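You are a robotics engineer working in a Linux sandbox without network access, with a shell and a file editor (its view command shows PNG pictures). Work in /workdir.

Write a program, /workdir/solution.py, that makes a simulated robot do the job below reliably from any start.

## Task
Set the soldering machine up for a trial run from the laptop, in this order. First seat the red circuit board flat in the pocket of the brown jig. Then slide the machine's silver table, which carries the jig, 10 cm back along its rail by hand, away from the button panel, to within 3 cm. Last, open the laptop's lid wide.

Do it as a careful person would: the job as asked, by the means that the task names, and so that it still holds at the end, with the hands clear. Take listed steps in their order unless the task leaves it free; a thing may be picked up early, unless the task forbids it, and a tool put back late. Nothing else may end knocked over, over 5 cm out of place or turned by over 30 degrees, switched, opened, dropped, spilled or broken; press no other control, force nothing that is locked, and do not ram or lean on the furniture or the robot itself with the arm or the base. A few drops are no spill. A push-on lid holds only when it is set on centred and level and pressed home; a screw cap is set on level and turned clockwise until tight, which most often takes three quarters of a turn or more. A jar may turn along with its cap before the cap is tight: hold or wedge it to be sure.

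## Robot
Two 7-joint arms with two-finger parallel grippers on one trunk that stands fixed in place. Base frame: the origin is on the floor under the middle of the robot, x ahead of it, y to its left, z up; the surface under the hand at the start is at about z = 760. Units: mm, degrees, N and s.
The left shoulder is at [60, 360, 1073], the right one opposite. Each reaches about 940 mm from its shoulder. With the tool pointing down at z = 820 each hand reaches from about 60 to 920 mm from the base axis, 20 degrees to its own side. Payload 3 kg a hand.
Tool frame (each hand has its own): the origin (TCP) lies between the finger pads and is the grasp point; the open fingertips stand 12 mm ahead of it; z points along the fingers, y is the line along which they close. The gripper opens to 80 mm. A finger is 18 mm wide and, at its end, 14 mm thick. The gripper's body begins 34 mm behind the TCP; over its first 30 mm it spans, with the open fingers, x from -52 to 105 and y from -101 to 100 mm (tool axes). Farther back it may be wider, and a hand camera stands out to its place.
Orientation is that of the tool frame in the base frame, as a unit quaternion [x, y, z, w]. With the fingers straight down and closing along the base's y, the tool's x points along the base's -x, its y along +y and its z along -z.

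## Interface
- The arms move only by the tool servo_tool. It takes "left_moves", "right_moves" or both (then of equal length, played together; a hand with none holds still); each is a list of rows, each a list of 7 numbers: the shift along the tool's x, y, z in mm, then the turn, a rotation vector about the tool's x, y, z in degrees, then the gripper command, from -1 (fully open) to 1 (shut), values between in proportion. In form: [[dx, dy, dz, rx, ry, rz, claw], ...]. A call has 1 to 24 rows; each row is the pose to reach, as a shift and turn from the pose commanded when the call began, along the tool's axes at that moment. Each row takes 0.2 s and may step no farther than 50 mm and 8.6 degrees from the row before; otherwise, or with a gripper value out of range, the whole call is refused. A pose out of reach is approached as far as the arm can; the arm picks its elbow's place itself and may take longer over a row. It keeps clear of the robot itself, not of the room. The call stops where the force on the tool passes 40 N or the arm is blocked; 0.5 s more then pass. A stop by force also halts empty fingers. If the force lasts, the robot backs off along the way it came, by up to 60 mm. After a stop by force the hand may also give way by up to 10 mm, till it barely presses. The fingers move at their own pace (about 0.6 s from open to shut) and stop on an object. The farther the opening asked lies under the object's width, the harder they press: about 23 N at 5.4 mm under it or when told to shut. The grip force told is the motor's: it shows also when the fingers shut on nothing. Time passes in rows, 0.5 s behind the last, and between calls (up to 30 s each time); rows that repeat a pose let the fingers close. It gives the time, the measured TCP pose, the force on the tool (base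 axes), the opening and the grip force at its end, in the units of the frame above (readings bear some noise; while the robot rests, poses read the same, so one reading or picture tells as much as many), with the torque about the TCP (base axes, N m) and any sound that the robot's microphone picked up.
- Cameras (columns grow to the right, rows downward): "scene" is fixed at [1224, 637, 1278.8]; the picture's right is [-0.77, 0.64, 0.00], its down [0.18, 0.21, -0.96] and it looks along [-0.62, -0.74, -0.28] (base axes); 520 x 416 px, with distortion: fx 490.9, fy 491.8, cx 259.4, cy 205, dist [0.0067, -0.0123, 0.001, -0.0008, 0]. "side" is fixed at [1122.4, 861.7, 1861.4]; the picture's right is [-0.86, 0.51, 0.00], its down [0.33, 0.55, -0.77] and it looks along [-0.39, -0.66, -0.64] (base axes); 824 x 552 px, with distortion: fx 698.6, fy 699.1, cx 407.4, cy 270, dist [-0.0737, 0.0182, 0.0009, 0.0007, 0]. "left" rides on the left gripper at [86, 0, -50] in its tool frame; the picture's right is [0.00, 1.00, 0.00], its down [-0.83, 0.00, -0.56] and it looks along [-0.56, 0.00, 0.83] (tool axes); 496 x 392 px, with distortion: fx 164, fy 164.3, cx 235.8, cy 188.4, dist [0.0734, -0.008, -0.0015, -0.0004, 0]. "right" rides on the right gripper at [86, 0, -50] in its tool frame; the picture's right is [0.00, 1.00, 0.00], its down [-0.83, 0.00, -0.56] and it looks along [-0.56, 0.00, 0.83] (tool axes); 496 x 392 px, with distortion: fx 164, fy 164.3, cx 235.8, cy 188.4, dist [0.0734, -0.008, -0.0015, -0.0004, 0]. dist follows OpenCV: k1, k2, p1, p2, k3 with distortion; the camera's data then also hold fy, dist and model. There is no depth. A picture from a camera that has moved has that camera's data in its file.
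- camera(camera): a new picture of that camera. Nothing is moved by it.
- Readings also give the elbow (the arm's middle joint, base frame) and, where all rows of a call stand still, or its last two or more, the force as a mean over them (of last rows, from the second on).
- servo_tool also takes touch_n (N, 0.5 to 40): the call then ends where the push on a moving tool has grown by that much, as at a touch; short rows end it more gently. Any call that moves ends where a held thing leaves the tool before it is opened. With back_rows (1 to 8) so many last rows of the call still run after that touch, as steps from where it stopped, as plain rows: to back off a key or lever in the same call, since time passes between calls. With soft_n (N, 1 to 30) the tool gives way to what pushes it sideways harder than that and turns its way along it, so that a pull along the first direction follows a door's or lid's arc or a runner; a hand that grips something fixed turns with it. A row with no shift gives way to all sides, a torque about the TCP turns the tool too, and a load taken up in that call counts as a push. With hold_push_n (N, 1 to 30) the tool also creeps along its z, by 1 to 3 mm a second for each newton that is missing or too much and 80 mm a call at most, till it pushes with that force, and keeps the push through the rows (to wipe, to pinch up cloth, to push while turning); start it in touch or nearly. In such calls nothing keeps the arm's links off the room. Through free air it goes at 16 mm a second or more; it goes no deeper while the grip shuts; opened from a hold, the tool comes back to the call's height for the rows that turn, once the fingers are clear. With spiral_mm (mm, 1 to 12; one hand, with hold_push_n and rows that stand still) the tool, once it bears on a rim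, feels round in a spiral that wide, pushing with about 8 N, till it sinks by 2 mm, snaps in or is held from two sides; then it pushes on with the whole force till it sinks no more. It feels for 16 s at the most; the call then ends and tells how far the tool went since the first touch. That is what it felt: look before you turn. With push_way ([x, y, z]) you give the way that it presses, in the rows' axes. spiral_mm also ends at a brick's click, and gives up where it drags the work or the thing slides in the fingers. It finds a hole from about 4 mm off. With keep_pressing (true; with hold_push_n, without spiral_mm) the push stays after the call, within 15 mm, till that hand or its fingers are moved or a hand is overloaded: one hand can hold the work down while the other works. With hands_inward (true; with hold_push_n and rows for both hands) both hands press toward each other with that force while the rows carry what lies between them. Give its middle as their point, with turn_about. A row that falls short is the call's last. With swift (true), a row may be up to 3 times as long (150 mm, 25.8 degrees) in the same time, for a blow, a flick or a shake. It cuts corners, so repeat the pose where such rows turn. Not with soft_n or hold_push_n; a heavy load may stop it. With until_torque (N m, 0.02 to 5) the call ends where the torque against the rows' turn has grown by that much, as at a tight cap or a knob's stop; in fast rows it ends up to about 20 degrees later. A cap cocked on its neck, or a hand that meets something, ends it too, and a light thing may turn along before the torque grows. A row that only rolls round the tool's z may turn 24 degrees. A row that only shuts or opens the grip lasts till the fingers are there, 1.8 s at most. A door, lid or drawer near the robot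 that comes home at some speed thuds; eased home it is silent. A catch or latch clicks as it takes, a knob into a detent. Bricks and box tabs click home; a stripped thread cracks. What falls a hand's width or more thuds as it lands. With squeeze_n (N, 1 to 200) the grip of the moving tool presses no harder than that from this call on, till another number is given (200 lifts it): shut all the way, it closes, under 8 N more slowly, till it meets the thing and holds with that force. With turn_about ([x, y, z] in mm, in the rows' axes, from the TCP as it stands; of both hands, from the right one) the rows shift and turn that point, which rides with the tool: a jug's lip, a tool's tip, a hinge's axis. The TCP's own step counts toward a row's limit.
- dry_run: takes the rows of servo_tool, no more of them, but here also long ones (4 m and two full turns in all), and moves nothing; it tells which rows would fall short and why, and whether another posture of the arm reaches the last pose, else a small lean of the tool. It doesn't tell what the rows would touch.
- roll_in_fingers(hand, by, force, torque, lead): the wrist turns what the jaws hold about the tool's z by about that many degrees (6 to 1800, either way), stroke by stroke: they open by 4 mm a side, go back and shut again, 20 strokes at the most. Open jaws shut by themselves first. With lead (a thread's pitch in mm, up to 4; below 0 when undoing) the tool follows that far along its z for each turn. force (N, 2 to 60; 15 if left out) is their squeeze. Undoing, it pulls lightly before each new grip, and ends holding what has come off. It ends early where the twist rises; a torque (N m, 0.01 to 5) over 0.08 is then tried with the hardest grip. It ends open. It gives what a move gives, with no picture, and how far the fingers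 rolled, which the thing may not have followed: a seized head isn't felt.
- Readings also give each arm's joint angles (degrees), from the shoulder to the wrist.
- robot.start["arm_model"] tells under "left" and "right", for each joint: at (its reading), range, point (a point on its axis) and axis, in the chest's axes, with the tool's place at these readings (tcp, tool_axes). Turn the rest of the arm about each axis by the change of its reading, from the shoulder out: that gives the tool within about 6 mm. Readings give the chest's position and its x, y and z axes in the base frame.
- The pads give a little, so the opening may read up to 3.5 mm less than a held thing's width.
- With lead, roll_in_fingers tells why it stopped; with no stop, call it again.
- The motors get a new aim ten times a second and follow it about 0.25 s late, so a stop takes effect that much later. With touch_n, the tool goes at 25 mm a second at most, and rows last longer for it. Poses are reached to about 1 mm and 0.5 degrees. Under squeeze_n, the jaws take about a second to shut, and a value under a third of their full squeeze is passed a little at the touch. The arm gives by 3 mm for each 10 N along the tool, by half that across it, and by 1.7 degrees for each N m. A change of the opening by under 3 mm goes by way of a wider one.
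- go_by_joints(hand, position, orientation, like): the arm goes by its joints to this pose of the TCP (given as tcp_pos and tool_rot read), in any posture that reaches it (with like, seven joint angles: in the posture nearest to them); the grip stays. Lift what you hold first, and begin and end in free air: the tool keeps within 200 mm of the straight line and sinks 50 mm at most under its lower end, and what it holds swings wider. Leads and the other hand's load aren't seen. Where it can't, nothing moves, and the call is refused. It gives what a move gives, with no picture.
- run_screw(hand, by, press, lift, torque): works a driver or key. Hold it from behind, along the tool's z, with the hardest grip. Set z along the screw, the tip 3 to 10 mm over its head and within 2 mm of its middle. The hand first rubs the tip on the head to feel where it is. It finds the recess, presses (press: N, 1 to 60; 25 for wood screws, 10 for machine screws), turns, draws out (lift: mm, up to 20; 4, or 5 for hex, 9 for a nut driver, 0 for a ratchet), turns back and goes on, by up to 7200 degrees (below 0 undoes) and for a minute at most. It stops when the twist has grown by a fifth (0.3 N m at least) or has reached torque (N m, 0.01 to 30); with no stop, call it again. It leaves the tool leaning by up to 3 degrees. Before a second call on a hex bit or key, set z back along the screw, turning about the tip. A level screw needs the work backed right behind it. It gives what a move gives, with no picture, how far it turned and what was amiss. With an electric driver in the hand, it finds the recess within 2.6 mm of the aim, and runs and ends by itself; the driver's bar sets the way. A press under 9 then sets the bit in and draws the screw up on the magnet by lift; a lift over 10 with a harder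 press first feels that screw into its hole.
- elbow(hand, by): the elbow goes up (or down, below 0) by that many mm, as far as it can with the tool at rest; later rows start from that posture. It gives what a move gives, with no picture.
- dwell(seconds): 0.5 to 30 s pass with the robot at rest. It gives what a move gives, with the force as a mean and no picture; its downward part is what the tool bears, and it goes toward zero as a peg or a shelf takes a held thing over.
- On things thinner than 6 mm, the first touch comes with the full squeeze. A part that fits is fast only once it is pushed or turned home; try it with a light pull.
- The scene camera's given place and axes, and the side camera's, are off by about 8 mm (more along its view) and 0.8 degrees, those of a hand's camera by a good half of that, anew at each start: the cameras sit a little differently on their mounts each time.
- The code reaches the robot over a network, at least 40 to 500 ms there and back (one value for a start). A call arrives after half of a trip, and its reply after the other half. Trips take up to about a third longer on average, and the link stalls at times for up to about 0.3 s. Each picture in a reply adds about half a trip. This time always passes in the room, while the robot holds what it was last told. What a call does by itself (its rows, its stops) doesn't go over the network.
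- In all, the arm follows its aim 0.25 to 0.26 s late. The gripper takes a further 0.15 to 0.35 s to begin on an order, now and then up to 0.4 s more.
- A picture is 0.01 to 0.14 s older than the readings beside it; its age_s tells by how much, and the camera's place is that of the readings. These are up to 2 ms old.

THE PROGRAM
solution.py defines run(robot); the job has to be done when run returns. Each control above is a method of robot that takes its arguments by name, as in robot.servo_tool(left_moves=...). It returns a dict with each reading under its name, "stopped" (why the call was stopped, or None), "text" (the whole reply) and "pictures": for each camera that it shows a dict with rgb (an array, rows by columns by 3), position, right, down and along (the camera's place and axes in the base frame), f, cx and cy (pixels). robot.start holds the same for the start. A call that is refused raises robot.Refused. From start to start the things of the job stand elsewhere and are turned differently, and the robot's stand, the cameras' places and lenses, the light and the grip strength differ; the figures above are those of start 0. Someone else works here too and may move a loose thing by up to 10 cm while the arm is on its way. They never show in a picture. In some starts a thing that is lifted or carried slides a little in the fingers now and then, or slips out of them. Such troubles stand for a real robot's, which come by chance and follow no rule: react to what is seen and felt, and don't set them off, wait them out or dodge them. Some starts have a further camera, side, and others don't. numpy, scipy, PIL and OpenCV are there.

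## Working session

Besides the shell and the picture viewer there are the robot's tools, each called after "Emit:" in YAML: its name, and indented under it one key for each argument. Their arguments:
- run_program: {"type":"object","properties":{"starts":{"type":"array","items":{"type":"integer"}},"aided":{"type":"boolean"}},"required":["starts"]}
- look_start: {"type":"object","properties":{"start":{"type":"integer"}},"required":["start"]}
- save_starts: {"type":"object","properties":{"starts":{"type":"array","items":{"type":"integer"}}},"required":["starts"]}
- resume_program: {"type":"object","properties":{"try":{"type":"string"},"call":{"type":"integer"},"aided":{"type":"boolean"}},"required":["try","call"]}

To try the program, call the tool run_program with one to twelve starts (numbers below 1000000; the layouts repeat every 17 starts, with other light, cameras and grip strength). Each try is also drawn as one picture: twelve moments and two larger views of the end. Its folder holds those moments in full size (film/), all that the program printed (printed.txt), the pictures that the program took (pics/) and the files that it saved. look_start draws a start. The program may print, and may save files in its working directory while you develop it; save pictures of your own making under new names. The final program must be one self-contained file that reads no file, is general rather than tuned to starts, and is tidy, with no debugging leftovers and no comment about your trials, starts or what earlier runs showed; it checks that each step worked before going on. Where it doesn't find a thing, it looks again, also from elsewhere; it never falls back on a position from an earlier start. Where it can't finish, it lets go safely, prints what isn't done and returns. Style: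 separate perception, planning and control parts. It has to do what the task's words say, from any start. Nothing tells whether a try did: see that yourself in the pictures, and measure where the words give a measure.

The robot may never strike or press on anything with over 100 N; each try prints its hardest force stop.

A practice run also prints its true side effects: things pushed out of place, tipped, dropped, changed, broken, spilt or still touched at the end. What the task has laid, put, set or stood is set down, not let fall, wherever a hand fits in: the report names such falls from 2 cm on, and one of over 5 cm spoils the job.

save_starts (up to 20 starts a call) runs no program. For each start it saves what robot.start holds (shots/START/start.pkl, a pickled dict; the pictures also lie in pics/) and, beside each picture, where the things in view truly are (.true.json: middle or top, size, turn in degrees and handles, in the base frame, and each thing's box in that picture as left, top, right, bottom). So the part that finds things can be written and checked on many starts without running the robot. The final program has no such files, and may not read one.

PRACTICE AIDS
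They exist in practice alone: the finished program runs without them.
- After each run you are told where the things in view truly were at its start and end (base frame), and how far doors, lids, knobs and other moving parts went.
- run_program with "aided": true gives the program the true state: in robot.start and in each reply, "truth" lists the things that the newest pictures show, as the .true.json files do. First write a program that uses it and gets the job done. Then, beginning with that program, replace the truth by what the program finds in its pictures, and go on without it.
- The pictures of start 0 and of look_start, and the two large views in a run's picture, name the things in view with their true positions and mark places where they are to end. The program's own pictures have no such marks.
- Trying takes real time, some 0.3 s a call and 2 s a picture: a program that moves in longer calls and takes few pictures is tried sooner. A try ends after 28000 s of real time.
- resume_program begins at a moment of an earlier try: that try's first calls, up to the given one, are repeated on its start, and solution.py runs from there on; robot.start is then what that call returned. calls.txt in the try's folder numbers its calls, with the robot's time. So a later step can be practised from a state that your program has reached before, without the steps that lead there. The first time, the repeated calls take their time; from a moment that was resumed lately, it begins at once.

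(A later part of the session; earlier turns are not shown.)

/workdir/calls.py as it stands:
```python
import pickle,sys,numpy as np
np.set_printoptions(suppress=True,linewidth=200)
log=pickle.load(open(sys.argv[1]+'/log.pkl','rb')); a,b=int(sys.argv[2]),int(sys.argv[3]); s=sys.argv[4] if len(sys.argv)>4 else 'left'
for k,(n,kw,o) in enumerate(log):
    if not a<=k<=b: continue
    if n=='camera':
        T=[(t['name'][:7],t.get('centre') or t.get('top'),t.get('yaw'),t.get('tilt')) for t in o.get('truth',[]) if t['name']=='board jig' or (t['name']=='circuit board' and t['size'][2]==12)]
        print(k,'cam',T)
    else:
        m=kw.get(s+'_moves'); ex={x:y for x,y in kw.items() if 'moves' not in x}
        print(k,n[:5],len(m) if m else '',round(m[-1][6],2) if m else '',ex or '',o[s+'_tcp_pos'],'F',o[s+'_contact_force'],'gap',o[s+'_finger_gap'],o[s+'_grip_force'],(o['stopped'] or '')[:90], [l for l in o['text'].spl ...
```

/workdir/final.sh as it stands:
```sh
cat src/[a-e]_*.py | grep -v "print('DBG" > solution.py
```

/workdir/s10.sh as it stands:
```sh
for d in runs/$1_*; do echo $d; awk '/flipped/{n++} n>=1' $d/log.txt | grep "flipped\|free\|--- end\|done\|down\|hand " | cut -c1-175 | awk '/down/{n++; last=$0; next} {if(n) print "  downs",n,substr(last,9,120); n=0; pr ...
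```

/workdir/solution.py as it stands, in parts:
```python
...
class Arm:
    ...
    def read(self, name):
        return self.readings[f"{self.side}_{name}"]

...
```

Emit:
run_program:
  starts: [102,105,108,110,111,100,103,109]
  aided: true

```text
start 102: the program ran to its end; ended at 200 s after 121 calls; force stops 0; side effects: none; picture: runs/046_start102/film.png
truly, at the start (base frame, mm): circuit board middle [265.0, 26.0, 766.0], turned 71.0 degrees; jig pocket top [780.0, 270.0, 960.0], turned -90.0 degrees; sliding table middle [854.0, 250.0, 929.0], slid to -0.0 (shut 0.0, open 380.0); laptop lid middle [802.0, -265.0, 791.0], turned to -0.0 degrees (shut 0.0, open 135.0); board jig middle [780.0, 270.0, 956.0], turned -90.0 degrees; green cycle button middle [695.0, 212.0, 844.0], slid to -0.0 (shut 0.0, open 3.0); blue in button middle [695.0, 237.0, 844.0], slid to -0.0 (shut 0.0, open 3.0); rubber stamp middle [515.0, -300.0, 794.0], turned -85.0 degrees; job card middle [530.0, -160.0, 761.0], turned -93.0 degrees; red emergency stop middle [681.0, -2.0, 822.0], slid to 0.0 (shut 0.0, open 6.0); yellow reset button middle [695.0, 211.0, 812.0], slid to -0.0 (shut 0.0, open 3.0); white out button middle [695.0, 237.0, 812.0], slid to -0.0 (shut 0.0, open 3.0); circuit board middle [535.0, 214.0, 769.0], turned -91.0 degrees; table power switch middle [695.0, 27.0, 816.0], turned to 12.0 degrees (shut -12.0, open 12.0)
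truly, at the end (base frame, mm): circuit board middle [780.0, 270.0, 966.0], turned 90.0 degrees; jig pocket top [780.0, 270.0, 960.0], turned -90.0 degrees; sliding table middle [854.0, 250.0, 929.0], slid to 0.0 (shut 0.0, open 380.0); laptop lid middle [802.0, -265.0, 791.0], turned to -0.0 degrees (shut 0.0, open 135.0); board jig middle [780.0, 270.0, 956.0], turned -90.0 degrees; green cycle button middle [695.0, 212.0, 844.0], slid to -0.0 (shut 0.0, open 3.0); blue in button middle [695.0, 237.0, 844.0], slid to -0.0 (shut 0.0, open 3.0); blue board tray middle [535.0, 123.0, 766.0], turned -90.0 degrees; red emergency stop middle [681.0, -2.0, 822.0], slid to 0.0 (shut 0.0, open 6.0); tester lid middle [360.0, -460.0, 843.0], turned to -0.0 degrees (shut 0.0, open 105.0); table power switch middle [695.0, 27.0, 816.0], turned to 12.0 degrees (shut -12.0, open 12.0); circuit board middle [535.0, 215.0, 769.0], turned -91.0 degrees; yellow reset button middle [695.0, 211.0, 812.0], slid to -0.0 (shut 0.0, open 3.0); white out button middle [695.0, 237.0, 812.0], slid to -0.0 (shut 0.0, open 3.0)
truly, parts that move: sliding table slides from 0 (shut) to 380 (open) mm: -0 at the start, -0 to -0 on the way, 0 at the end; laptop lid turns from 0 (shut) to 135 (open) degrees: -0 at the start, -0 to -0 on the way, -0 at the end; green cycle button slides from 0 (shut) to 3 (open) mm: -0 at the start, -0 to -0 on the way, -0 at the end; blue in button slides from 0 (shut) to 3 (open) mm: -0 at the start, -0 to -0 on the way, -0 at the end; red emergency stop slides from 0 (shut) to 6 (open) mm: 0 at the start, 0 to 0 on the way, 0 at the end; yellow reset button slides from 0 (shut) to 3 (open) mm: -0 at the start, -0 to -0 on the way, -0 at the end; white out button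 slides from 0 (shut) to 3 (open) mm: -0 at the start, -0 to -0 on the way, -0 at the end; table power switch turns from -12 (shut) to 12 (open) degrees: 12 at the start, 12 to 12 on the way, 12 at the end

start 105: the program ran to its end; ended at 242 s after 144 calls; force stops 0; side effects: none; picture: runs/046_start105/film.png
truly, at the start (base frame, mm): circuit board middle [385.0, 29.0, 766.0], turned -140.0 degrees; jig pocket top [780.0, 320.0, 960.0], turned -90.0 degrees; sliding table middle [854.0, 300.0, 929.0], slid to -0.0 (shut 0.0, open 380.0); laptop lid middle [802.0, -215.0, 791.0], turned to -0.0 degrees (shut 0.0, open 135.0); board jig middle [780.0, 320.0, 956.0], turned -90.0 degrees; green cycle button middle [695.0, 262.0, 844.0], slid to -0.0 (shut 0.0, open 3.0); blue in button middle [695.0, 287.0, 844.0], slid to -0.0 (shut 0.0, open 3.0); yellow reset button middle [695.0, 261.0, 812.0], slid to -0.0 (shut 0.0, open 3.0); white out button middle [695.0, 287.0, 812.0], slid to -0.0 (shut 0.0, open 3.0); blue board tray middle [535.0, 249.0, 766.0], turned -90.0 degrees; circuit board middle [535.0, 341.0, 769.0], turned -91.0 degrees; table power switch middle [695.0, 77.0, 816.0], turned to 12.0 degrees (shut -12.0, open 12.0); red emergency stop middle [681.0, 48.0, 822.0], slid to 0.0 (shut 0.0, open 6.0); rubber stamp middle [515.0, -250.0, 794.0], turned -85.0 degrees; pen middle [550.0, 420.0, 765.0], turned -8.0 degrees
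truly, at the end (base frame, mm): circuit board middle [780.0, 320.0, 966.0], turned 90.0 degrees; jig pocket top [780.0, 320.0, 960.0], turned -90.0 degrees; sliding table middle [854.0, 300.0, 929.0], slid to 0.0 (shut 0.0, open 380.0); laptop lid middle [802.0, -215.0, 791.0], turned to -0.0 degrees (shut 0.0, open 135.0); red emergency stop middle [681.0, 48.0, 822.0], slid to 0.0 (shut 0.0, open 6.0); table power switch middle [695.0, 77.0, 816.0], turned to 12.0 degrees (shut -12.0, open 12.0); green cycle button middle [695.0, 262.0, 844.0], slid to -0.0 (shut 0.0, open 3.0); tester lid middle [360.0, -410.0, 843.0], turned to -0.0 degrees (shut 0.0, open 105.0); board jig middle [780.0, 320.0, 956.0], turned -90.0 degrees; blue in button middle [695.0, 287.0, 844.0], slid to -0.0 (shut 0.0, open 3.0); blue board tray middle [535.0, 249.0, 766.0], turned -90.0 degrees
truly, parts that move: sliding table slides from 0 (shut) to 380 (open) mm: -0 at the start, -0 to -0 on the way, 0 at the end; laptop lid turns from 0 (shut) to 135 (open) degrees: -0 at the start, -0 to -0 on the way, -0 at the end; green cycle button slides from 0 (shut) to 3 (open) mm: -0 at the start, -0 to -0 on the way, -0 at the end; blue in button slides from 0 (shut) to 3 (open) mm: -0 at the start, -0 to -0 on the way, -0 at the end; yellow reset button slides from 0 (shut) to 3 (open) mm: -0 at the start, -0 to -0 on the way, -0 at the end; white out button slides from 0 (shut) to 3 (open) mm: -0 at the start, -0 to -0 on the way, -0 at the end; table power switch turns from -12 (shut) to 12 (open) degrees: 12 at the start, 12 to 12 on the way, 12 at the end; red emergency stop slides from 0 (shut) to 6 (open) mm: 0 at the start, 0 to 0 on the way, 0 at the end

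start 108: the program ran to its end; ended at 220 s after 118 calls; force stops 0; side effects: none; picture: runs/046_start108/film.png
truly, at the start (base frame, mm): circuit board middle [446.0, -65.0, 766.0], turned -102.0 degrees; jig pocket top [780.0, 220.0, 960.0], turned -90.0 degrees; sliding table middle [854.0, 200.0, 929.0], slid to -0.0 (shut 0.0, open 380.0); laptop lid middle [802.0, -315.0, 791.0], turned to -0.0 degrees (shut 0.0, open 135.0); board jig middle [780.0, 220.0, 956.0], turned -90.0 degrees
truly, at the end (base frame, mm): circuit board middle [780.0, 220.0, 966.0], turned -90.0 degrees; jig pocket top [780.0, 220.0, 960.0], turned -90.0 degrees; sliding table middle [854.0, 200.0, 929.0], slid to 0.0 (shut 0.0, open 380.0); laptop lid middle [802.0, -315.0, 791.0], turned to -0.0 degrees (shut 0.0, open 135.0); board jig middle [780.0, 220.0, 956.0], turned -90.0 degrees; green cycle button middle [695.0, 162.0, 844.0], slid to -0.0 (shut 0.0, open 3.0); blue in button middle [695.0, 187.0, 844.0], slid to -0.0 (shut 0.0, open 3.0); blue board tray middle [535.0, 152.0, 766.0], turned -90.0 degrees; tester lid middle [360.0, -510.0, 843.0], turned to -0.0 degrees (shut 0.0, open 105.0); yellow reset button middle [695.0, 161.0, 812.0], slid to -0.0 (shut 0.0, open 3.0); white out button middle [695.0, 187.0, 812.0], slid to -0.0 (shut 0.0, open 3.0); circuit board middle [535.0, 244.0, 769.0], turned -91.0 degrees; red emergency stop middle [681.0, -52.0, 822.0], slid to 0.0 (shut 0.0, open 6.0); table power switch middle [695.0, -23.0, 816.0], turned to 12.0 degrees (shut -12.0, open 12.0)
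truly, parts that move: sliding table slides from 0 (shut) to 380 (open) mm: -0 at the start, -0 to -0 on the way, 0 at the end; laptop lid turns from 0 (shut) to 135 (open) degrees: -0 at the start, -0 to -0 on the way, -0 at the end; tester lid turns from 0 (shut) to 105 (open) degrees: -0 at the start, -0 to -0 on the way, -0 at the end; test button slides from 0 (shut) to 3 (open) mm: -0 at the start, -0 to -0 on the way, -0 at the end; soldering station switch turns from -12 (shut) to 12 (open) degrees: -12 at the start, -12 to -12 on the way, -12 at the end; blue in button slides from 0 (shut) to 3 (open) mm: -0 at the start, -0 to -0 on the way, -0 at the end; green cycle button slides from 0 (shut) to 3 (open) mm: -0 at the start, -0 to -0 on the way, -0 at the end; white out button slides from 0 (shut) to 3 (open) mm: -0 at the start, -0 to -0 on the way, -0 at the end

start 110: the program ran to its end; ended at 209 s after 118 calls; force stops 0; side effects: none; picture: runs/046_start110/film.png
truly, at the start (base frame, mm): circuit board middle [263.0, 71.0, 766.0], turned 147.0 degrees; jig pocket top [780.0, 220.0, 960.0], turned -90.0 degrees; sliding table middle [854.0, 200.0, 929.0], slid to -0.0 (shut 0.0, open 380.0); laptop lid middle [802.0, -315.0, 791.0], turned to -0.0 degrees (shut 0.0, open 135.0); board jig middle [780.0, 220.0, 956.0], turned -90.0 degrees; red emergency stop middle [681.0, -52.0, 822.0], slid to 0.0 (shut 0.0, open 6.0); rubber stamp middle [515.0, -350.0, 794.0], turned -85.0 degrees; green cycle button middle [695.0, 162.0, 844.0], slid to -0.0 (shut 0.0, open 3.0); blue in button middle [695.0, 187.0, 844.0], slid to -0.0 (shut 0.0, open 3.0)
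truly, at the end (base frame, mm): circuit board middle [780.0, 220.0, 966.0], turned 90.0 degrees; jig pocket top [780.0, 220.0, 960.0], turned -90.0 degrees; sliding table middle [854.0, 200.0, 929.0], slid to 0.0 (shut 0.0, open 380.0); laptop lid middle [802.0, -315.0, 791.0], turned to -0.0 degrees (shut 0.0, open 135.0); board jig middle [780.0, 220.0, 956.0], turned -90.0 degrees; green cycle button middle [695.0, 162.0, 844.0], slid to -0.0 (shut 0.0, open 3.0); blue in button middle [695.0, 187.0, 844.0], slid to -0.0 (shut 0.0, open 3.0); blue board tray middle [479.0, 100.0, 766.0], turned -90.0 degrees; circuit board middle [479.0, 192.0, 769.0], turned -91.0 degrees; tester lid middle [360.0, -510.0, 843.0], turned to -0.0 degrees (shut 0.0, open 105.0); yellow reset button middle [695.0, 161.0, 812.0], slid to -0.0 (shut 0.0, open 3.0); white out button middle [695.0, 187.0, 812.0], slid to -0.0 (shut 0.0, open 3.0); red emergency stop middle [681.0, -52.0, 822.0], slid to 0.0 (shut 0.0, open 6.0); table power switch middle [695.0, -23.0, 816.0], turned to 12.0 degrees (shut -12.0, open 12.0)
truly, parts that move: sliding table slides from 0 (shut) to 380 (open) mm: -0 at the start, -0 to -0 on the way, 0 at the end; laptop lid turns from 0 (shut) to 135 (open) degrees: -0 at the start, -0 to -0 on the way, -0 at the end; red emergency stop slides from 0 (shut) to 6 (open) mm: 0 at the start, 0 to 0 on the way, 0 at the end; green cycle button slides from 0 (shut) to 3 (open) mm: -0 at the start, -0 to -0 on the way, -0 at the end; blue in button slides from 0 (shut) to 3 (open) mm: -0 at the start, -0 to -0 on the way, -0 at the end; tester lid turns from 0 (shut) to 105 (open) degrees: -0 at the start, -0 to -0 on the way, -0 at the end; white out button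 slides from 0 (shut) to 3 (open) mm: -0 at the start, -0 to -0 on the way, -0 at the end; yellow reset button slides from 0 (shut) to 3 (open) mm: -0 at the start, -0 to -0 on the way, -0 at the end

start 111: the program ran to its end; ended at 340 s after 191 calls; force stops 0; side effects: none; picture: runs/046_start111/film.png
truly, at the start (base frame, mm): circuit board middle [299.0, 75.0, 766.0], turned -73.0 degrees; jig pocket top [780.0, 320.0, 960.0], turned -90.0 degrees; sliding table middle [854.0, 300.0, 929.0], slid to -0.0 (shut 0.0, open 380.0); laptop lid middle [802.0, -215.0, 791.0], turned to -0.0 degrees (shut 0.0, open 135.0); board jig middle [780.0, 320.0, 956.0], turned -90.0 degrees; green cycle button middle [695.0, 262.0, 844.0], slid to -0.0 (shut 0.0, open 3.0); blue in button middle [695.0, 287.0, 844.0], slid to -0.0 (shut 0.0, open 3.0)
truly, at the end (base frame, mm): circuit board middle [780.0, 320.0, 966.0], turned -90.0 degrees; jig pocket top [780.0, 320.0, 960.0], turned -90.0 degrees; sliding table middle [854.0, 300.0, 929.0], slid to 0.0 (shut 0.0, open 380.0); laptop lid middle [802.0, -215.0, 791.0], turned to -0.0 degrees (shut 0.0, open 135.0); red emergency stop middle [681.0, 48.0, 822.0], slid to 0.0 (shut 0.0, open 6.0); table power switch middle [695.0, 77.0, 816.0], turned to 12.0 degrees (shut -12.0, open 12.0); green cycle button middle [695.0, 262.0, 844.0], slid to -0.0 (shut 0.0, open 3.0); blue board tray middle [430.0, 201.0, 766.0], turned -90.0 degrees; tester lid middle [360.0, -410.0, 843.0], turned to -0.0 degrees (shut 0.0, open 105.0); board jig middle [780.0, 320.0, 956.0], turned -90.0 degrees; blue in button middle [695.0, 287.0, 844.0], slid to -0.0 (shut 0.0, open 3.0)
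truly, parts that move: sliding table slides from 0 (shut) to 380 (open) mm: -0 at the start, -0 to -0 on the way, 0 at the end; laptop lid turns from 0 (shut) to 135 (open) degrees: -0 at the start, -0 to -0 on the way, -0 at the end; green cycle button slides from 0 (shut) to 3 (open) mm: -0 at the start, -0 to -0 on the way, -0 at the end; blue in button slides from 0 (shut) to 3 (open) mm: -0 at the start, -0 to -0 on the way, -0 at the end; tester lid turns from 0 (shut) to 105 (open) degrees: -0 at the start, -0 to -0 on the way, -0 at the end; test button slides from 0 (shut) to 3 (open) mm: -0 at the start, -0 to -0 on the way, -0 at the end; red emergency stop slides from 0 (shut) to 6 (open) mm: 0 at the start, 0 to 0 on the way, 0 at the end; table power switch turns from -12 (shut) to 12 (open) degrees: 12 at the start, 12 to 12 on the way, 12 at the end

start 100: the program ran to its end; ended at 247 s after 159 calls; force stops 0; side effects: none; picture: runs/046_start100/film.png
truly, at the start (base frame, mm): circuit board middle [240.0, 25.0, 766.0], turned 89.0 degrees; jig pocket top [780.0, 270.0, 960.0], turned -90.0 degrees; sliding table middle [853.0, 250.0, 929.0], slid to -0.0 (shut 0.0, open 380.0); laptop lid middle [802.0, -265.0, 791.0], turned to -0.0 degrees (shut 0.0, open 135.0); board jig middle [780.0, 270.0, 956.0], turned -90.0 degrees; blue in button middle [694.0, 237.0, 844.0], slid to -0.0 (shut 0.0, open 3.0); green cycle button middle [694.0, 212.0, 844.0], slid to -0.0 (shut 0.0, open 3.0); white out button middle [694.0, 237.0, 812.0], slid to -0.0 (shut 0.0, open 3.0); yellow reset button middle [694.0, 211.0, 812.0], slid to -0.0 (shut 0.0, open 3.0); circuit board middle [435.0, 242.0, 769.0], turned -91.0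 degrees; pen middle [550.0, 370.0, 765.0], turned -8.0 degrees; soldering station switch middle [689.0, 613.0, 964.0], turned to -12.0 degrees (shut -12.0, open 12.0)
truly, at the end (base frame, mm): circuit board middle [781.0, 270.0, 966.0], turned 90.0 degrees; jig pocket top [780.0, 270.0, 960.0], turned -90.0 degrees; sliding table middle [853.0, 250.0, 929.0], slid to -0.0 (shut 0.0, open 380.0); laptop lid middle [802.0, -265.0, 791.0], turned to -0.0 degrees (shut 0.0, open 135.0); board jig middle [780.0, 270.0, 956.0], turned -90.0 degrees; green cycle button middle [694.0, 212.0, 844.0], slid to -0.0 (shut 0.0, open 3.0); blue in button middle [694.0, 237.0, 844.0], slid to -0.0 (shut 0.0, open 3.0); red emergency stop middle [681.0, -2.0, 822.0], slid to 0.0 (shut 0.0, open 6.0); blue board tray middle [435.0, 150.0, 766.0], turned -90.0 degrees; tester lid middle [361.0, -460.0, 843.0], turned to -0.0 degrees (shut 0.0, open 105.0); table power switch middle [695.0, 27.0, 816.0], turned to 12.0 degrees (shut -12.0, open 12.0); circuit board middle [435.0, 240.0, 769.0], turned -92.0 degrees; yellow reset button middle [694.0, 211.0, 812.0], slid to -0.0 (shut 0.0, open 3.0); white out button middle [694.0, 237.0, 812.0], slid to -0.0 (shut 0.0, open 3.0)
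truly, parts that move: sliding table slides from 0 (shut) to 380 (open) mm: -0 at the start, -0 to -0 on the way, -0 at the end; laptop lid turns from 0 (shut) to 135 (open) degrees: -0 at the start, -0 to -0 on the way, -0 at the end; blue in button slides from 0 (shut) to 3 (open) mm: -0 at the start, -0 to -0 on the way, -0 at the end; green cycle button slides from 0 (shut) to 3 (open) mm: -0 at the start, -0 to -0 on the way, -0 at the end; white out button slides from 0 (shut) to 3 (open) mm: -0 at the start, -0 to -0 on the way, -0 at the end; yellow reset button slides from 0 (shut) to 3 (open) mm: -0 at the start, -0 to -0 on the way, -0 at the end; soldering station switch turns from -12 (shut) to 12 (open) degrees: -12 at the start, -12 to -12 on the way, -12 at the end; tester lid turns from 0 (shut) to 105 (open) degrees: -0 at the start, -0 to -0 on the way, -0 at the end

start 103: the program ran to its end; ended at 203 s after 117 calls; force stops 0; side effects: none; picture: runs/046_start103/film.png
truly, at the start (base frame, mm): circuit board middle [371.0, 11.0, 766.0], turned -168.0 degrees; jig pocket top [780.0, 170.0, 960.0], turned -90.0 degrees; sliding table middle [853.0, 150.0, 929.0], slid to -0.0 (shut 0.0, open 380.0); laptop lid middle [802.0, -365.0, 791.0], turned to -0.0 degrees (shut 0.0, open 135.0); board jig middle [780.0, 170.0, 956.0], turned -90.0 degrees; blue in button middle [695.0, 137.0, 844.0], slid to -0.0 (shut 0.0, open 3.0); green cycle button middle [695.0, 112.0, 844.0], slid to -0.0 (shut 0.0, open 3.0); circuit board middle [484.0, 142.0, 769.0], turned -91.0 degrees; table power switch middle [695.0, -73.0, 816.0], turned to 12.0 degrees (shut -12.0, open 12.0); red emergency stop middle [681.0, -102.0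, 822.0], slid to 0.0 (shut 0.0, open 6.0); pen middle [550.0, 270.0, 765.0], turned -8.0 degrees; blue board tray middle [484.0, 50.0, 766.0], turned -90.0 degrees; soldering station switch middle [689.0, 513.0, 964.0], turned to -12.0 degrees (shut -12.0, open 12.0)
truly, at the end (base frame, mm): circuit board middle [781.0, 170.0, 966.0], turned 90.0 degrees; jig pocket top [780.0, 170.0, 960.0], turned -90.0 degrees; sliding table middle [853.0, 150.0, 929.0], slid to 0.0 (shut 0.0, open 380.0); laptop lid middle [802.0, -365.0, 791.0], turned to -0.0 degrees (shut 0.0, open 135.0); board jig middle [780.0, 170.0, 956.0], turned -90.0 degrees; green cycle button middle [695.0, 112.0, 844.0], slid to -0.0 (shut 0.0, open 3.0); blue in button middle [695.0, 137.0, 844.0], slid to -0.0 (shut 0.0, open 3.0); circuit board middle [485.0, 143.0, 769.0], turned -91.0 degrees; blue board tray middle [485.0, 51.0, 766.0], turned -90.0 degrees; yellow reset button middle [695.0, 111.0, 812.0], slid to -0.0 (shut 0.0, open 3.0); white out button middle [695.0, 137.0, 812.0], slid to -0.0 (shut 0.0, open 3.0); tester lid middle [360.0, -560.0, 843.0], turned to -0.0 degrees (shut 0.0, open 105.0)
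truly, parts that move: sliding table slides from 0 (shut) to 380 (open) mm: -0 at the start, -0 to -0 on the way, 0 at the end; laptop lid turns from 0 (shut) to 135 (open) degrees: -0 at the start, -0 to -0 on the way, -0 at the end; blue in button slides from 0 (shut) to 3 (open) mm: -0 at the start, -0 to -0 on the way, -0 at the end; green cycle button slides from 0 (shut) to 3 (open) mm: -0 at the start, -0 to -0 on the way, -0 at the end; table power switch turns from -12 (shut) to 12 (open) degrees: 12 at the start, 12 to 12 on the way, 12 at the end; red emergency stop slides from 0 (shut) to 6 (open) mm: 0 at the start, 0 to 0 on the way, 0 at the end; soldering station switch turns from -12 (shut) to 12 (open) degrees: -12 at the start, -12 to -12 on the way, -12 at the end; tester lid turns from 0 (shut) to 105 (open) degrees: -0 at the start, -0 to -0 on the way, -0 at the end

start 109: the program ran to its end; ended at 217 s after 119 calls; force stops 0; side effects: none; picture: runs/046_start109/film.png
truly, at the start (base frame, mm): circuit board middle [273.0, 86.0, 766.0], turned -102.0 degrees; jig pocket top [780.0, 170.0, 960.0], turned -90.0 degrees; sliding table middle [853.0, 150.0, 929.0], slid to -0.0 (shut 0.0, open 380.0); laptop lid middle [802.0, -365.0, 791.0], turned to -0.0 degrees (shut 0.0, open 135.0); board jig middle [780.0, 170.0, 956.0], turned -90.0 degrees; blue in button middle [694.0, 137.0, 844.0], slid to -0.0 (shut 0.0, open 3.0); green cycle button middle [694.0, 112.0, 844.0], slid to -0.0 (shut 0.0, open 3.0); yellow reset button middle [694.0, 111.0, 812.0], slid to -0.0 (shut 0.0, open 3.0); circuit board middle [424.0, 142.0, 769.0], turned -91.0 degrees; pen middle [550.0, 270.0, 765.0], turned -8.0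 degrees; table power switch middle [695.0, -73.0, 816.0], turned to 12.0 degrees (shut -12.0, open 12.0); red emergency stop middle [681.0, -102.0, 822.0], slid to 0.0 (shut 0.0, open 6.0); blue board tray middle [424.0, 50.0, 766.0], turned -90.0 degrees
truly, at the end (base frame, mm): circuit board middle [780.0, 170.0, 966.0], turned -90.0 degrees; jig pocket top [780.0, 170.0, 960.0], turned -90.0 degrees; sliding table middle [853.0, 150.0, 929.0], slid to 0.0 (shut 0.0, open 380.0); laptop lid middle [802.0, -365.0, 791.0], turned to -0.0 degrees (shut 0.0, open 135.0); board jig middle [780.0, 170.0, 956.0], turned -90.0 degrees; green cycle button middle [694.0, 112.0, 844.0], slid to -0.0 (shut 0.0, open 3.0); blue in button middle [694.0, 137.0, 844.0], slid to -0.0 (shut 0.0, open 3.0); circuit board middle [424.0, 142.0, 769.0], turned -91.0 degrees; blue board tray middle [424.0, 50.0, 766.0], turned -90.0 degrees; yellow reset button middle [694.0, 111.0, 812.0], slid to -0.0 (shut 0.0, open 3.0); white out button middle [694.0, 137.0, 812.0], slid to -0.0 (shut 0.0, open 3.0); tester lid middle [361.0, -560.0, 843.0], turned to -0.0 degrees (shut 0.0, open 105.0)
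truly, parts that move: sliding table slides from 0 (shut) to 380 (open) mm: -0 at the start, -0 to -0 on the way, 0 at the end; laptop lid turns from 0 (shut) to 135 (open) degrees: -0 at the start, -0 to -0 on the way, -0 at the end; blue in button slides from 0 (shut) to 3 (open) mm: -0 at the start, -0 to -0 on the way, -0 at the end; green cycle button slides from 0 (shut) to 3 (open) mm: -0 at the start, -0 to -0 on the way, -0 at the end; yellow reset button slides from 0 (shut) to 3 (open) mm: -0 at the start, -0 to -0 on the way, -0 at the end; table power switch turns from -12 (shut) to 12 (open) degrees: 12 at the start, 12 to 12 on the way, 12 at the end; red emergency stop slides from 0 (shut) to 6 (open) mm: 0 at the start, 0 to 0 on the way, 0 at the end; tester lid turns from 0 (shut) to 105 (open) degrees: -0 at the start, -0 to -0 on the way, -0 at the end
```

```bash
cd /workdir; python3 calls.py runs/026_start166 58 66 | cut -c1-150; sh s10.sh 046 | cut -c1-140
```

```text
58 servo 6 -1.0 {'touch_n': 2.5} [530.5, -87.4, 773.7] F [0.1, 1.0, -0.1] gap 80.0 0.1  
59 cam [('circuit', [384.0, 1.0, 765.0], 1.0, 178), ('circuit', [535.0, 236.0, 769.0], -91.0, 0)]
60 servo 1 1.0  [530.5, -87.4, 773.8] F [0.3, 0.6, 0.5] gap 74.9 35.5  
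61 servo 4 1.0  [531.6, -86.8, 803.9] F [0.3, 0.6, 0.6] gap 74.9 34.6  
62 cam [('circuit', [384.0, 1.0, 765.0], 1.0, 178), ('circuit', [535.0, 236.0, 769.0], -91.0, 0)]
63 servo 24 1.0  [745.0, 319.7, 1014.7] F [-0.3, -0.3, 0.2] gap 74.9 34.7  
64 servo 2 1.0  [778.7, 319.8, 1014.5] F [1.0, 0.5, -0.3] gap 74.9 35.1  
65 cam [('circuit', [384.0, 1.0, 765.0], 1.0, 178), ('board j', [780.0, 320.0, 956.0], -90.0, 0), ('circuit', [535.0, 236.0, 769.0], -91.0, 0)]
66 servo 7 1.0 {'touch_n': 4.0} [780.3, 319.8, 993.4] F [0.2, -0.5, -1.2] gap 74.9 34.8  
runs/046_start100
DBG ---- flipped e [('board', [419.0, -18.0, 771.0], -86.0, 170), ('blue ', [435.0, 150.0, 766.0], -90.0, 0)]
  downs 1  [0. 0. 0.] [417.53 -17.94 769.83] yaw 3.67 tilt 10.57 6.6 [0.04, -0.04, -0.01] [-0.3, -0.2, -0.9] [416.  -21.  783.9]
DBG hand 2.708151101622558 70.9 59.4 None
  downs 3  [0. 0. 0.] [461.8  183.33 784.35] yaw -11.33 tilt 10.59 6.6 [-0.01, -0.01, 0.0] [-0.5, -0.3, -0.2] [461.2 182.1 789.6]
DBG ---- end [('board', [781.0, 270.0, 966.0], 90.0, 0), ('blue ', [435.0, 150.0, 766.0], -90.0, 0)]
Not done: slide the table back, open the laptop, draw the hands clear (stress end).
runs/046_start102
DBG ---- flipped f [('board', [533.0, -73.0, 767.0], -87.0, 176), ('blue ', [535.0, 123.0, 766.0], -90.0, 0)]
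  downs 1  [0. 0. 0.] [530.37 -74.07 766.43] yaw 3.39 tilt 3.19 7.3 [0.0, 0.02, 0.0] [-0.8, 0.1, -1.1] [530.4 -73.3 780.1]
DBG hand 1.5807613127074218 71.1 59.6 None
  downs 1  [0. 0. 0.] [340.09 -15.47 771.35] yaw -17.16 tilt 0.10 6.8 [-0.03, -0.01, 0.03] [-0.1, 0.1, -0.3] [339.8 -14.5 776.6]
DBG ---- end [('board', [780.0, 270.0, 966.0], 90.0, 0), ('blue ', [535.0, 123.0, 766.0], -90.0, 0)]
Not done: slide the table back, open the laptop, draw the hands clear (stress end).
runs/046_start103
DBG ---- flipped c [('board', [402.0, -110.0, 771.0], 49.0, 170), ('blue ', [485.0, 51.0, 766.0], -90.0, 0), ('pen', [550.0, 270.0, 765.0], 
  downs 1  [0. 0. 0.] [ 401.42 -108.5   769.73] yaw -41.23 tilt 9.73 6.3 [0.04, 0.0, 0.01] [-0.7, 0.0, -0.1] [ 399.7 -111.1  784.1
DBG hand 1.2171316077553225 70.8 59.8 None
  downs 1  [0. 0. 0.] [355.49 -36.39 771.7 ] yaw -81.13 tilt 0.28 6.9 [0.0, -0.02, 0.0] [-0.1, 0.3, 0.0] [355.  -37.1 776.8]
DBG ---- end [('board', [781.0, 170.0, 966.0], 90.0, 0), ('blue ', [485.0, 51.0, 766.0], -90.0, 0), ('pen', [550.0, 270.0, 765.0], -8.0, 0)]
Not done: slide the table back, open the laptop, draw the hands clear (stress end).
runs/046_start105
DBG ---- flipped e [('board', [506.0, 83.0, 772.0], 92.0, 167), ('blue ', [535.0, 249.0, 766.0], -90.0, 0)]
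  downs 1  [0. 0. 0.] [504.96  83.7  771.27] yaw 1.46 tilt 12.50 8.0 [-0.01, 0.04, 0.03] [-0.6, 0.3, -0.2] [505.3  81.3 784. ]
DBG hand 1.1496835178091387 71.0 60.1 None
  downs 1  [0. 0. 0.] [388.62  23.8  771.72] yaw -52.71 tilt 0.20 6.2 [0.01, 0.01, 0.01] [-0.2, -0.3, 0.0] [388.8  24.6 777.5]
DBG ---- end [('board', [780.0, 320.0, 966.0], 90.0, 0), ('blue ', [535.0, 249.0, 766.0], -90.0, 0)]
Not done: slide the table back, open the laptop, draw the hands clear (stress end).
runs/046_start108
DBG ---- flipped c [('board', [467.0, -11.0, 771.0], 65.0, 169), ('blue ', [535.0, 151.0, 766.0], -90.0, 0)]
  downs 1  [0. 0. 0.] [466.47 -10.26 770.28] yaw -25.12 tilt 10.66 6.6 [0.01, 0.01, -0.01] [-0.3, 0.0, -0.5] [466.2 -11.8 784.7]
DBG hand 2.9352825275680305 70.9 59.6 None
  downs 1  [0. 0. 0.] [ 401.01 -139.72  771.38] yaw -14.57 tilt 0.17 5.4 [0.02, 0.01, 0.01] [0.6, -1.0, -0.1] [ 400.5 -139.3  778.
DBG ---- end [('board', [780.0, 220.0, 966.0], -90.0, 0), ('blue ', [535.0, 152.0, 766.0], -90.0, 0)]
Not done: slide the table back, open the laptop, draw the hands clear (stress end).
runs/046_start109
DBG ---- flipped e [('board', [409.0, -118.0, 772.0], 94.0, 167), ('blue ', [424.0, 50.0, 766.0], -90.0, 0), ('pen', [550.0, 270.0, 765.0], 
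  downs 1  [0. 0. 0.] [ 407.76 -117.97  771.83] yaw 3.81 tilt 12.36 8.5 [-0.05, 0.0, 0.03] [0.3, 0.6, 0.1] [ 406.8 -119.6  784.3]
DBG hand 1.486984425947727 71.0 59.8 None
  downs 1  [0. 0. 0.] [269.73  84.77 772.25] yaw -11.88 tilt 0.40 6.5 [0.02, 0.01, 0.02] [-0.2, -0.6, -0.1] [269.9  83.5 777.8]
DBG ---- end [('board', [780.0, 170.0, 966.0], -90.0, 0), ('blue ', [424.0, 50.0, 766.0], -90.0, 0), ('pen', [550.0, 270.0, 765.0], -8.0, 0)
Not done: slide the table back, open the laptop, draw the hands clear (stress end).
runs/046_start110
DBG ---- flipped e [('board', [487.0, -69.0, 772.0], 86.0, 167), ('blue ', [479.0, 100.0, 766.0], -90.0, 0)]
  downs 1  [0. 0. 0.] [485.86 -68.65 771.18] yaw -4.26 tilt 12.07 6.4 [0.03, -0.01, 0.01] [-0.7, 0.7, -0.1] [485.4 -72.2 785.4]
DBG hand 0.7361015375313685 70.9 59.8 None
  downs 1  [0. 0. 0.] [264.41  71.77 771.85] yaw -122.33 tilt 0.19 7.3 [-0.02, 0.03, 0.0] [0.3, -0.3, 0.1] [264.7  72.  776.6]
DBG ---- end [('board', [780.0, 220.0, 966.0], 90.0, 0), ('blue ', [479.0, 100.0, 766.0], -90.0, 0)]
Not done: slide the table back, open the laptop, draw the hands clear (stress end).
runs/046_start111
DBG ---- flipped c [('board', [354.0, 37.0, 771.0], 56.0, 170), ('blue ', [430.0, 201.0, 766.0], -90.0, 0)]
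  downs 1  [0. 0. 0.] [353.43  38.08 769.21] yaw -34.08 tilt 10.11 6.8 [0.03, 0.01, -0.02] [0.4, 0.1, 0.0] [351.4  35.5 783.1]
DBG hand 0.7610441048389947 70.8 59.8 None
  downs 8  [-32.   0.   0.] [767.72 318.86 974.31] yaw -0.26 tilt 3.47 3.6 [0.04, 0.0, 0.03] [0.3, -0.5, 2.5] [736.  319.2 984.7]
DBG ---- end [('board', [780.0, 320.0, 966.0], -90.0, 0), ('blue ', [430.0, 201.0, 766.0], -90.0, 0)]
Not done: slide the table back, open the laptop, draw the hands clear (stress end).
```

```bash
cd /workdir; rm -rf src_v5; cp -r src src_v5; sh final.sh; cp solution.py final_v5.py; python3 -c "import solution" && echo compiled; wc -l solution.py; awk 'length>120' solution.py | wc -l; grep -c "DBG" solution.py; python3 - <<'E'
import re
s=open('/workdir/solution.py').read()
names=re.findall(r'^(?:def|class) (\w+)|^([A-Z_]+) =',s,re.M)
print([a or b for a,b in names if len(re.findall(r'\b'+(a or b)+r'\b',s))<2])
E
diff final_v4.py final_v5.py | grep -c '^[<>]'
```

```text
compiled
1235 solution.py
0
0
['run']
45
```

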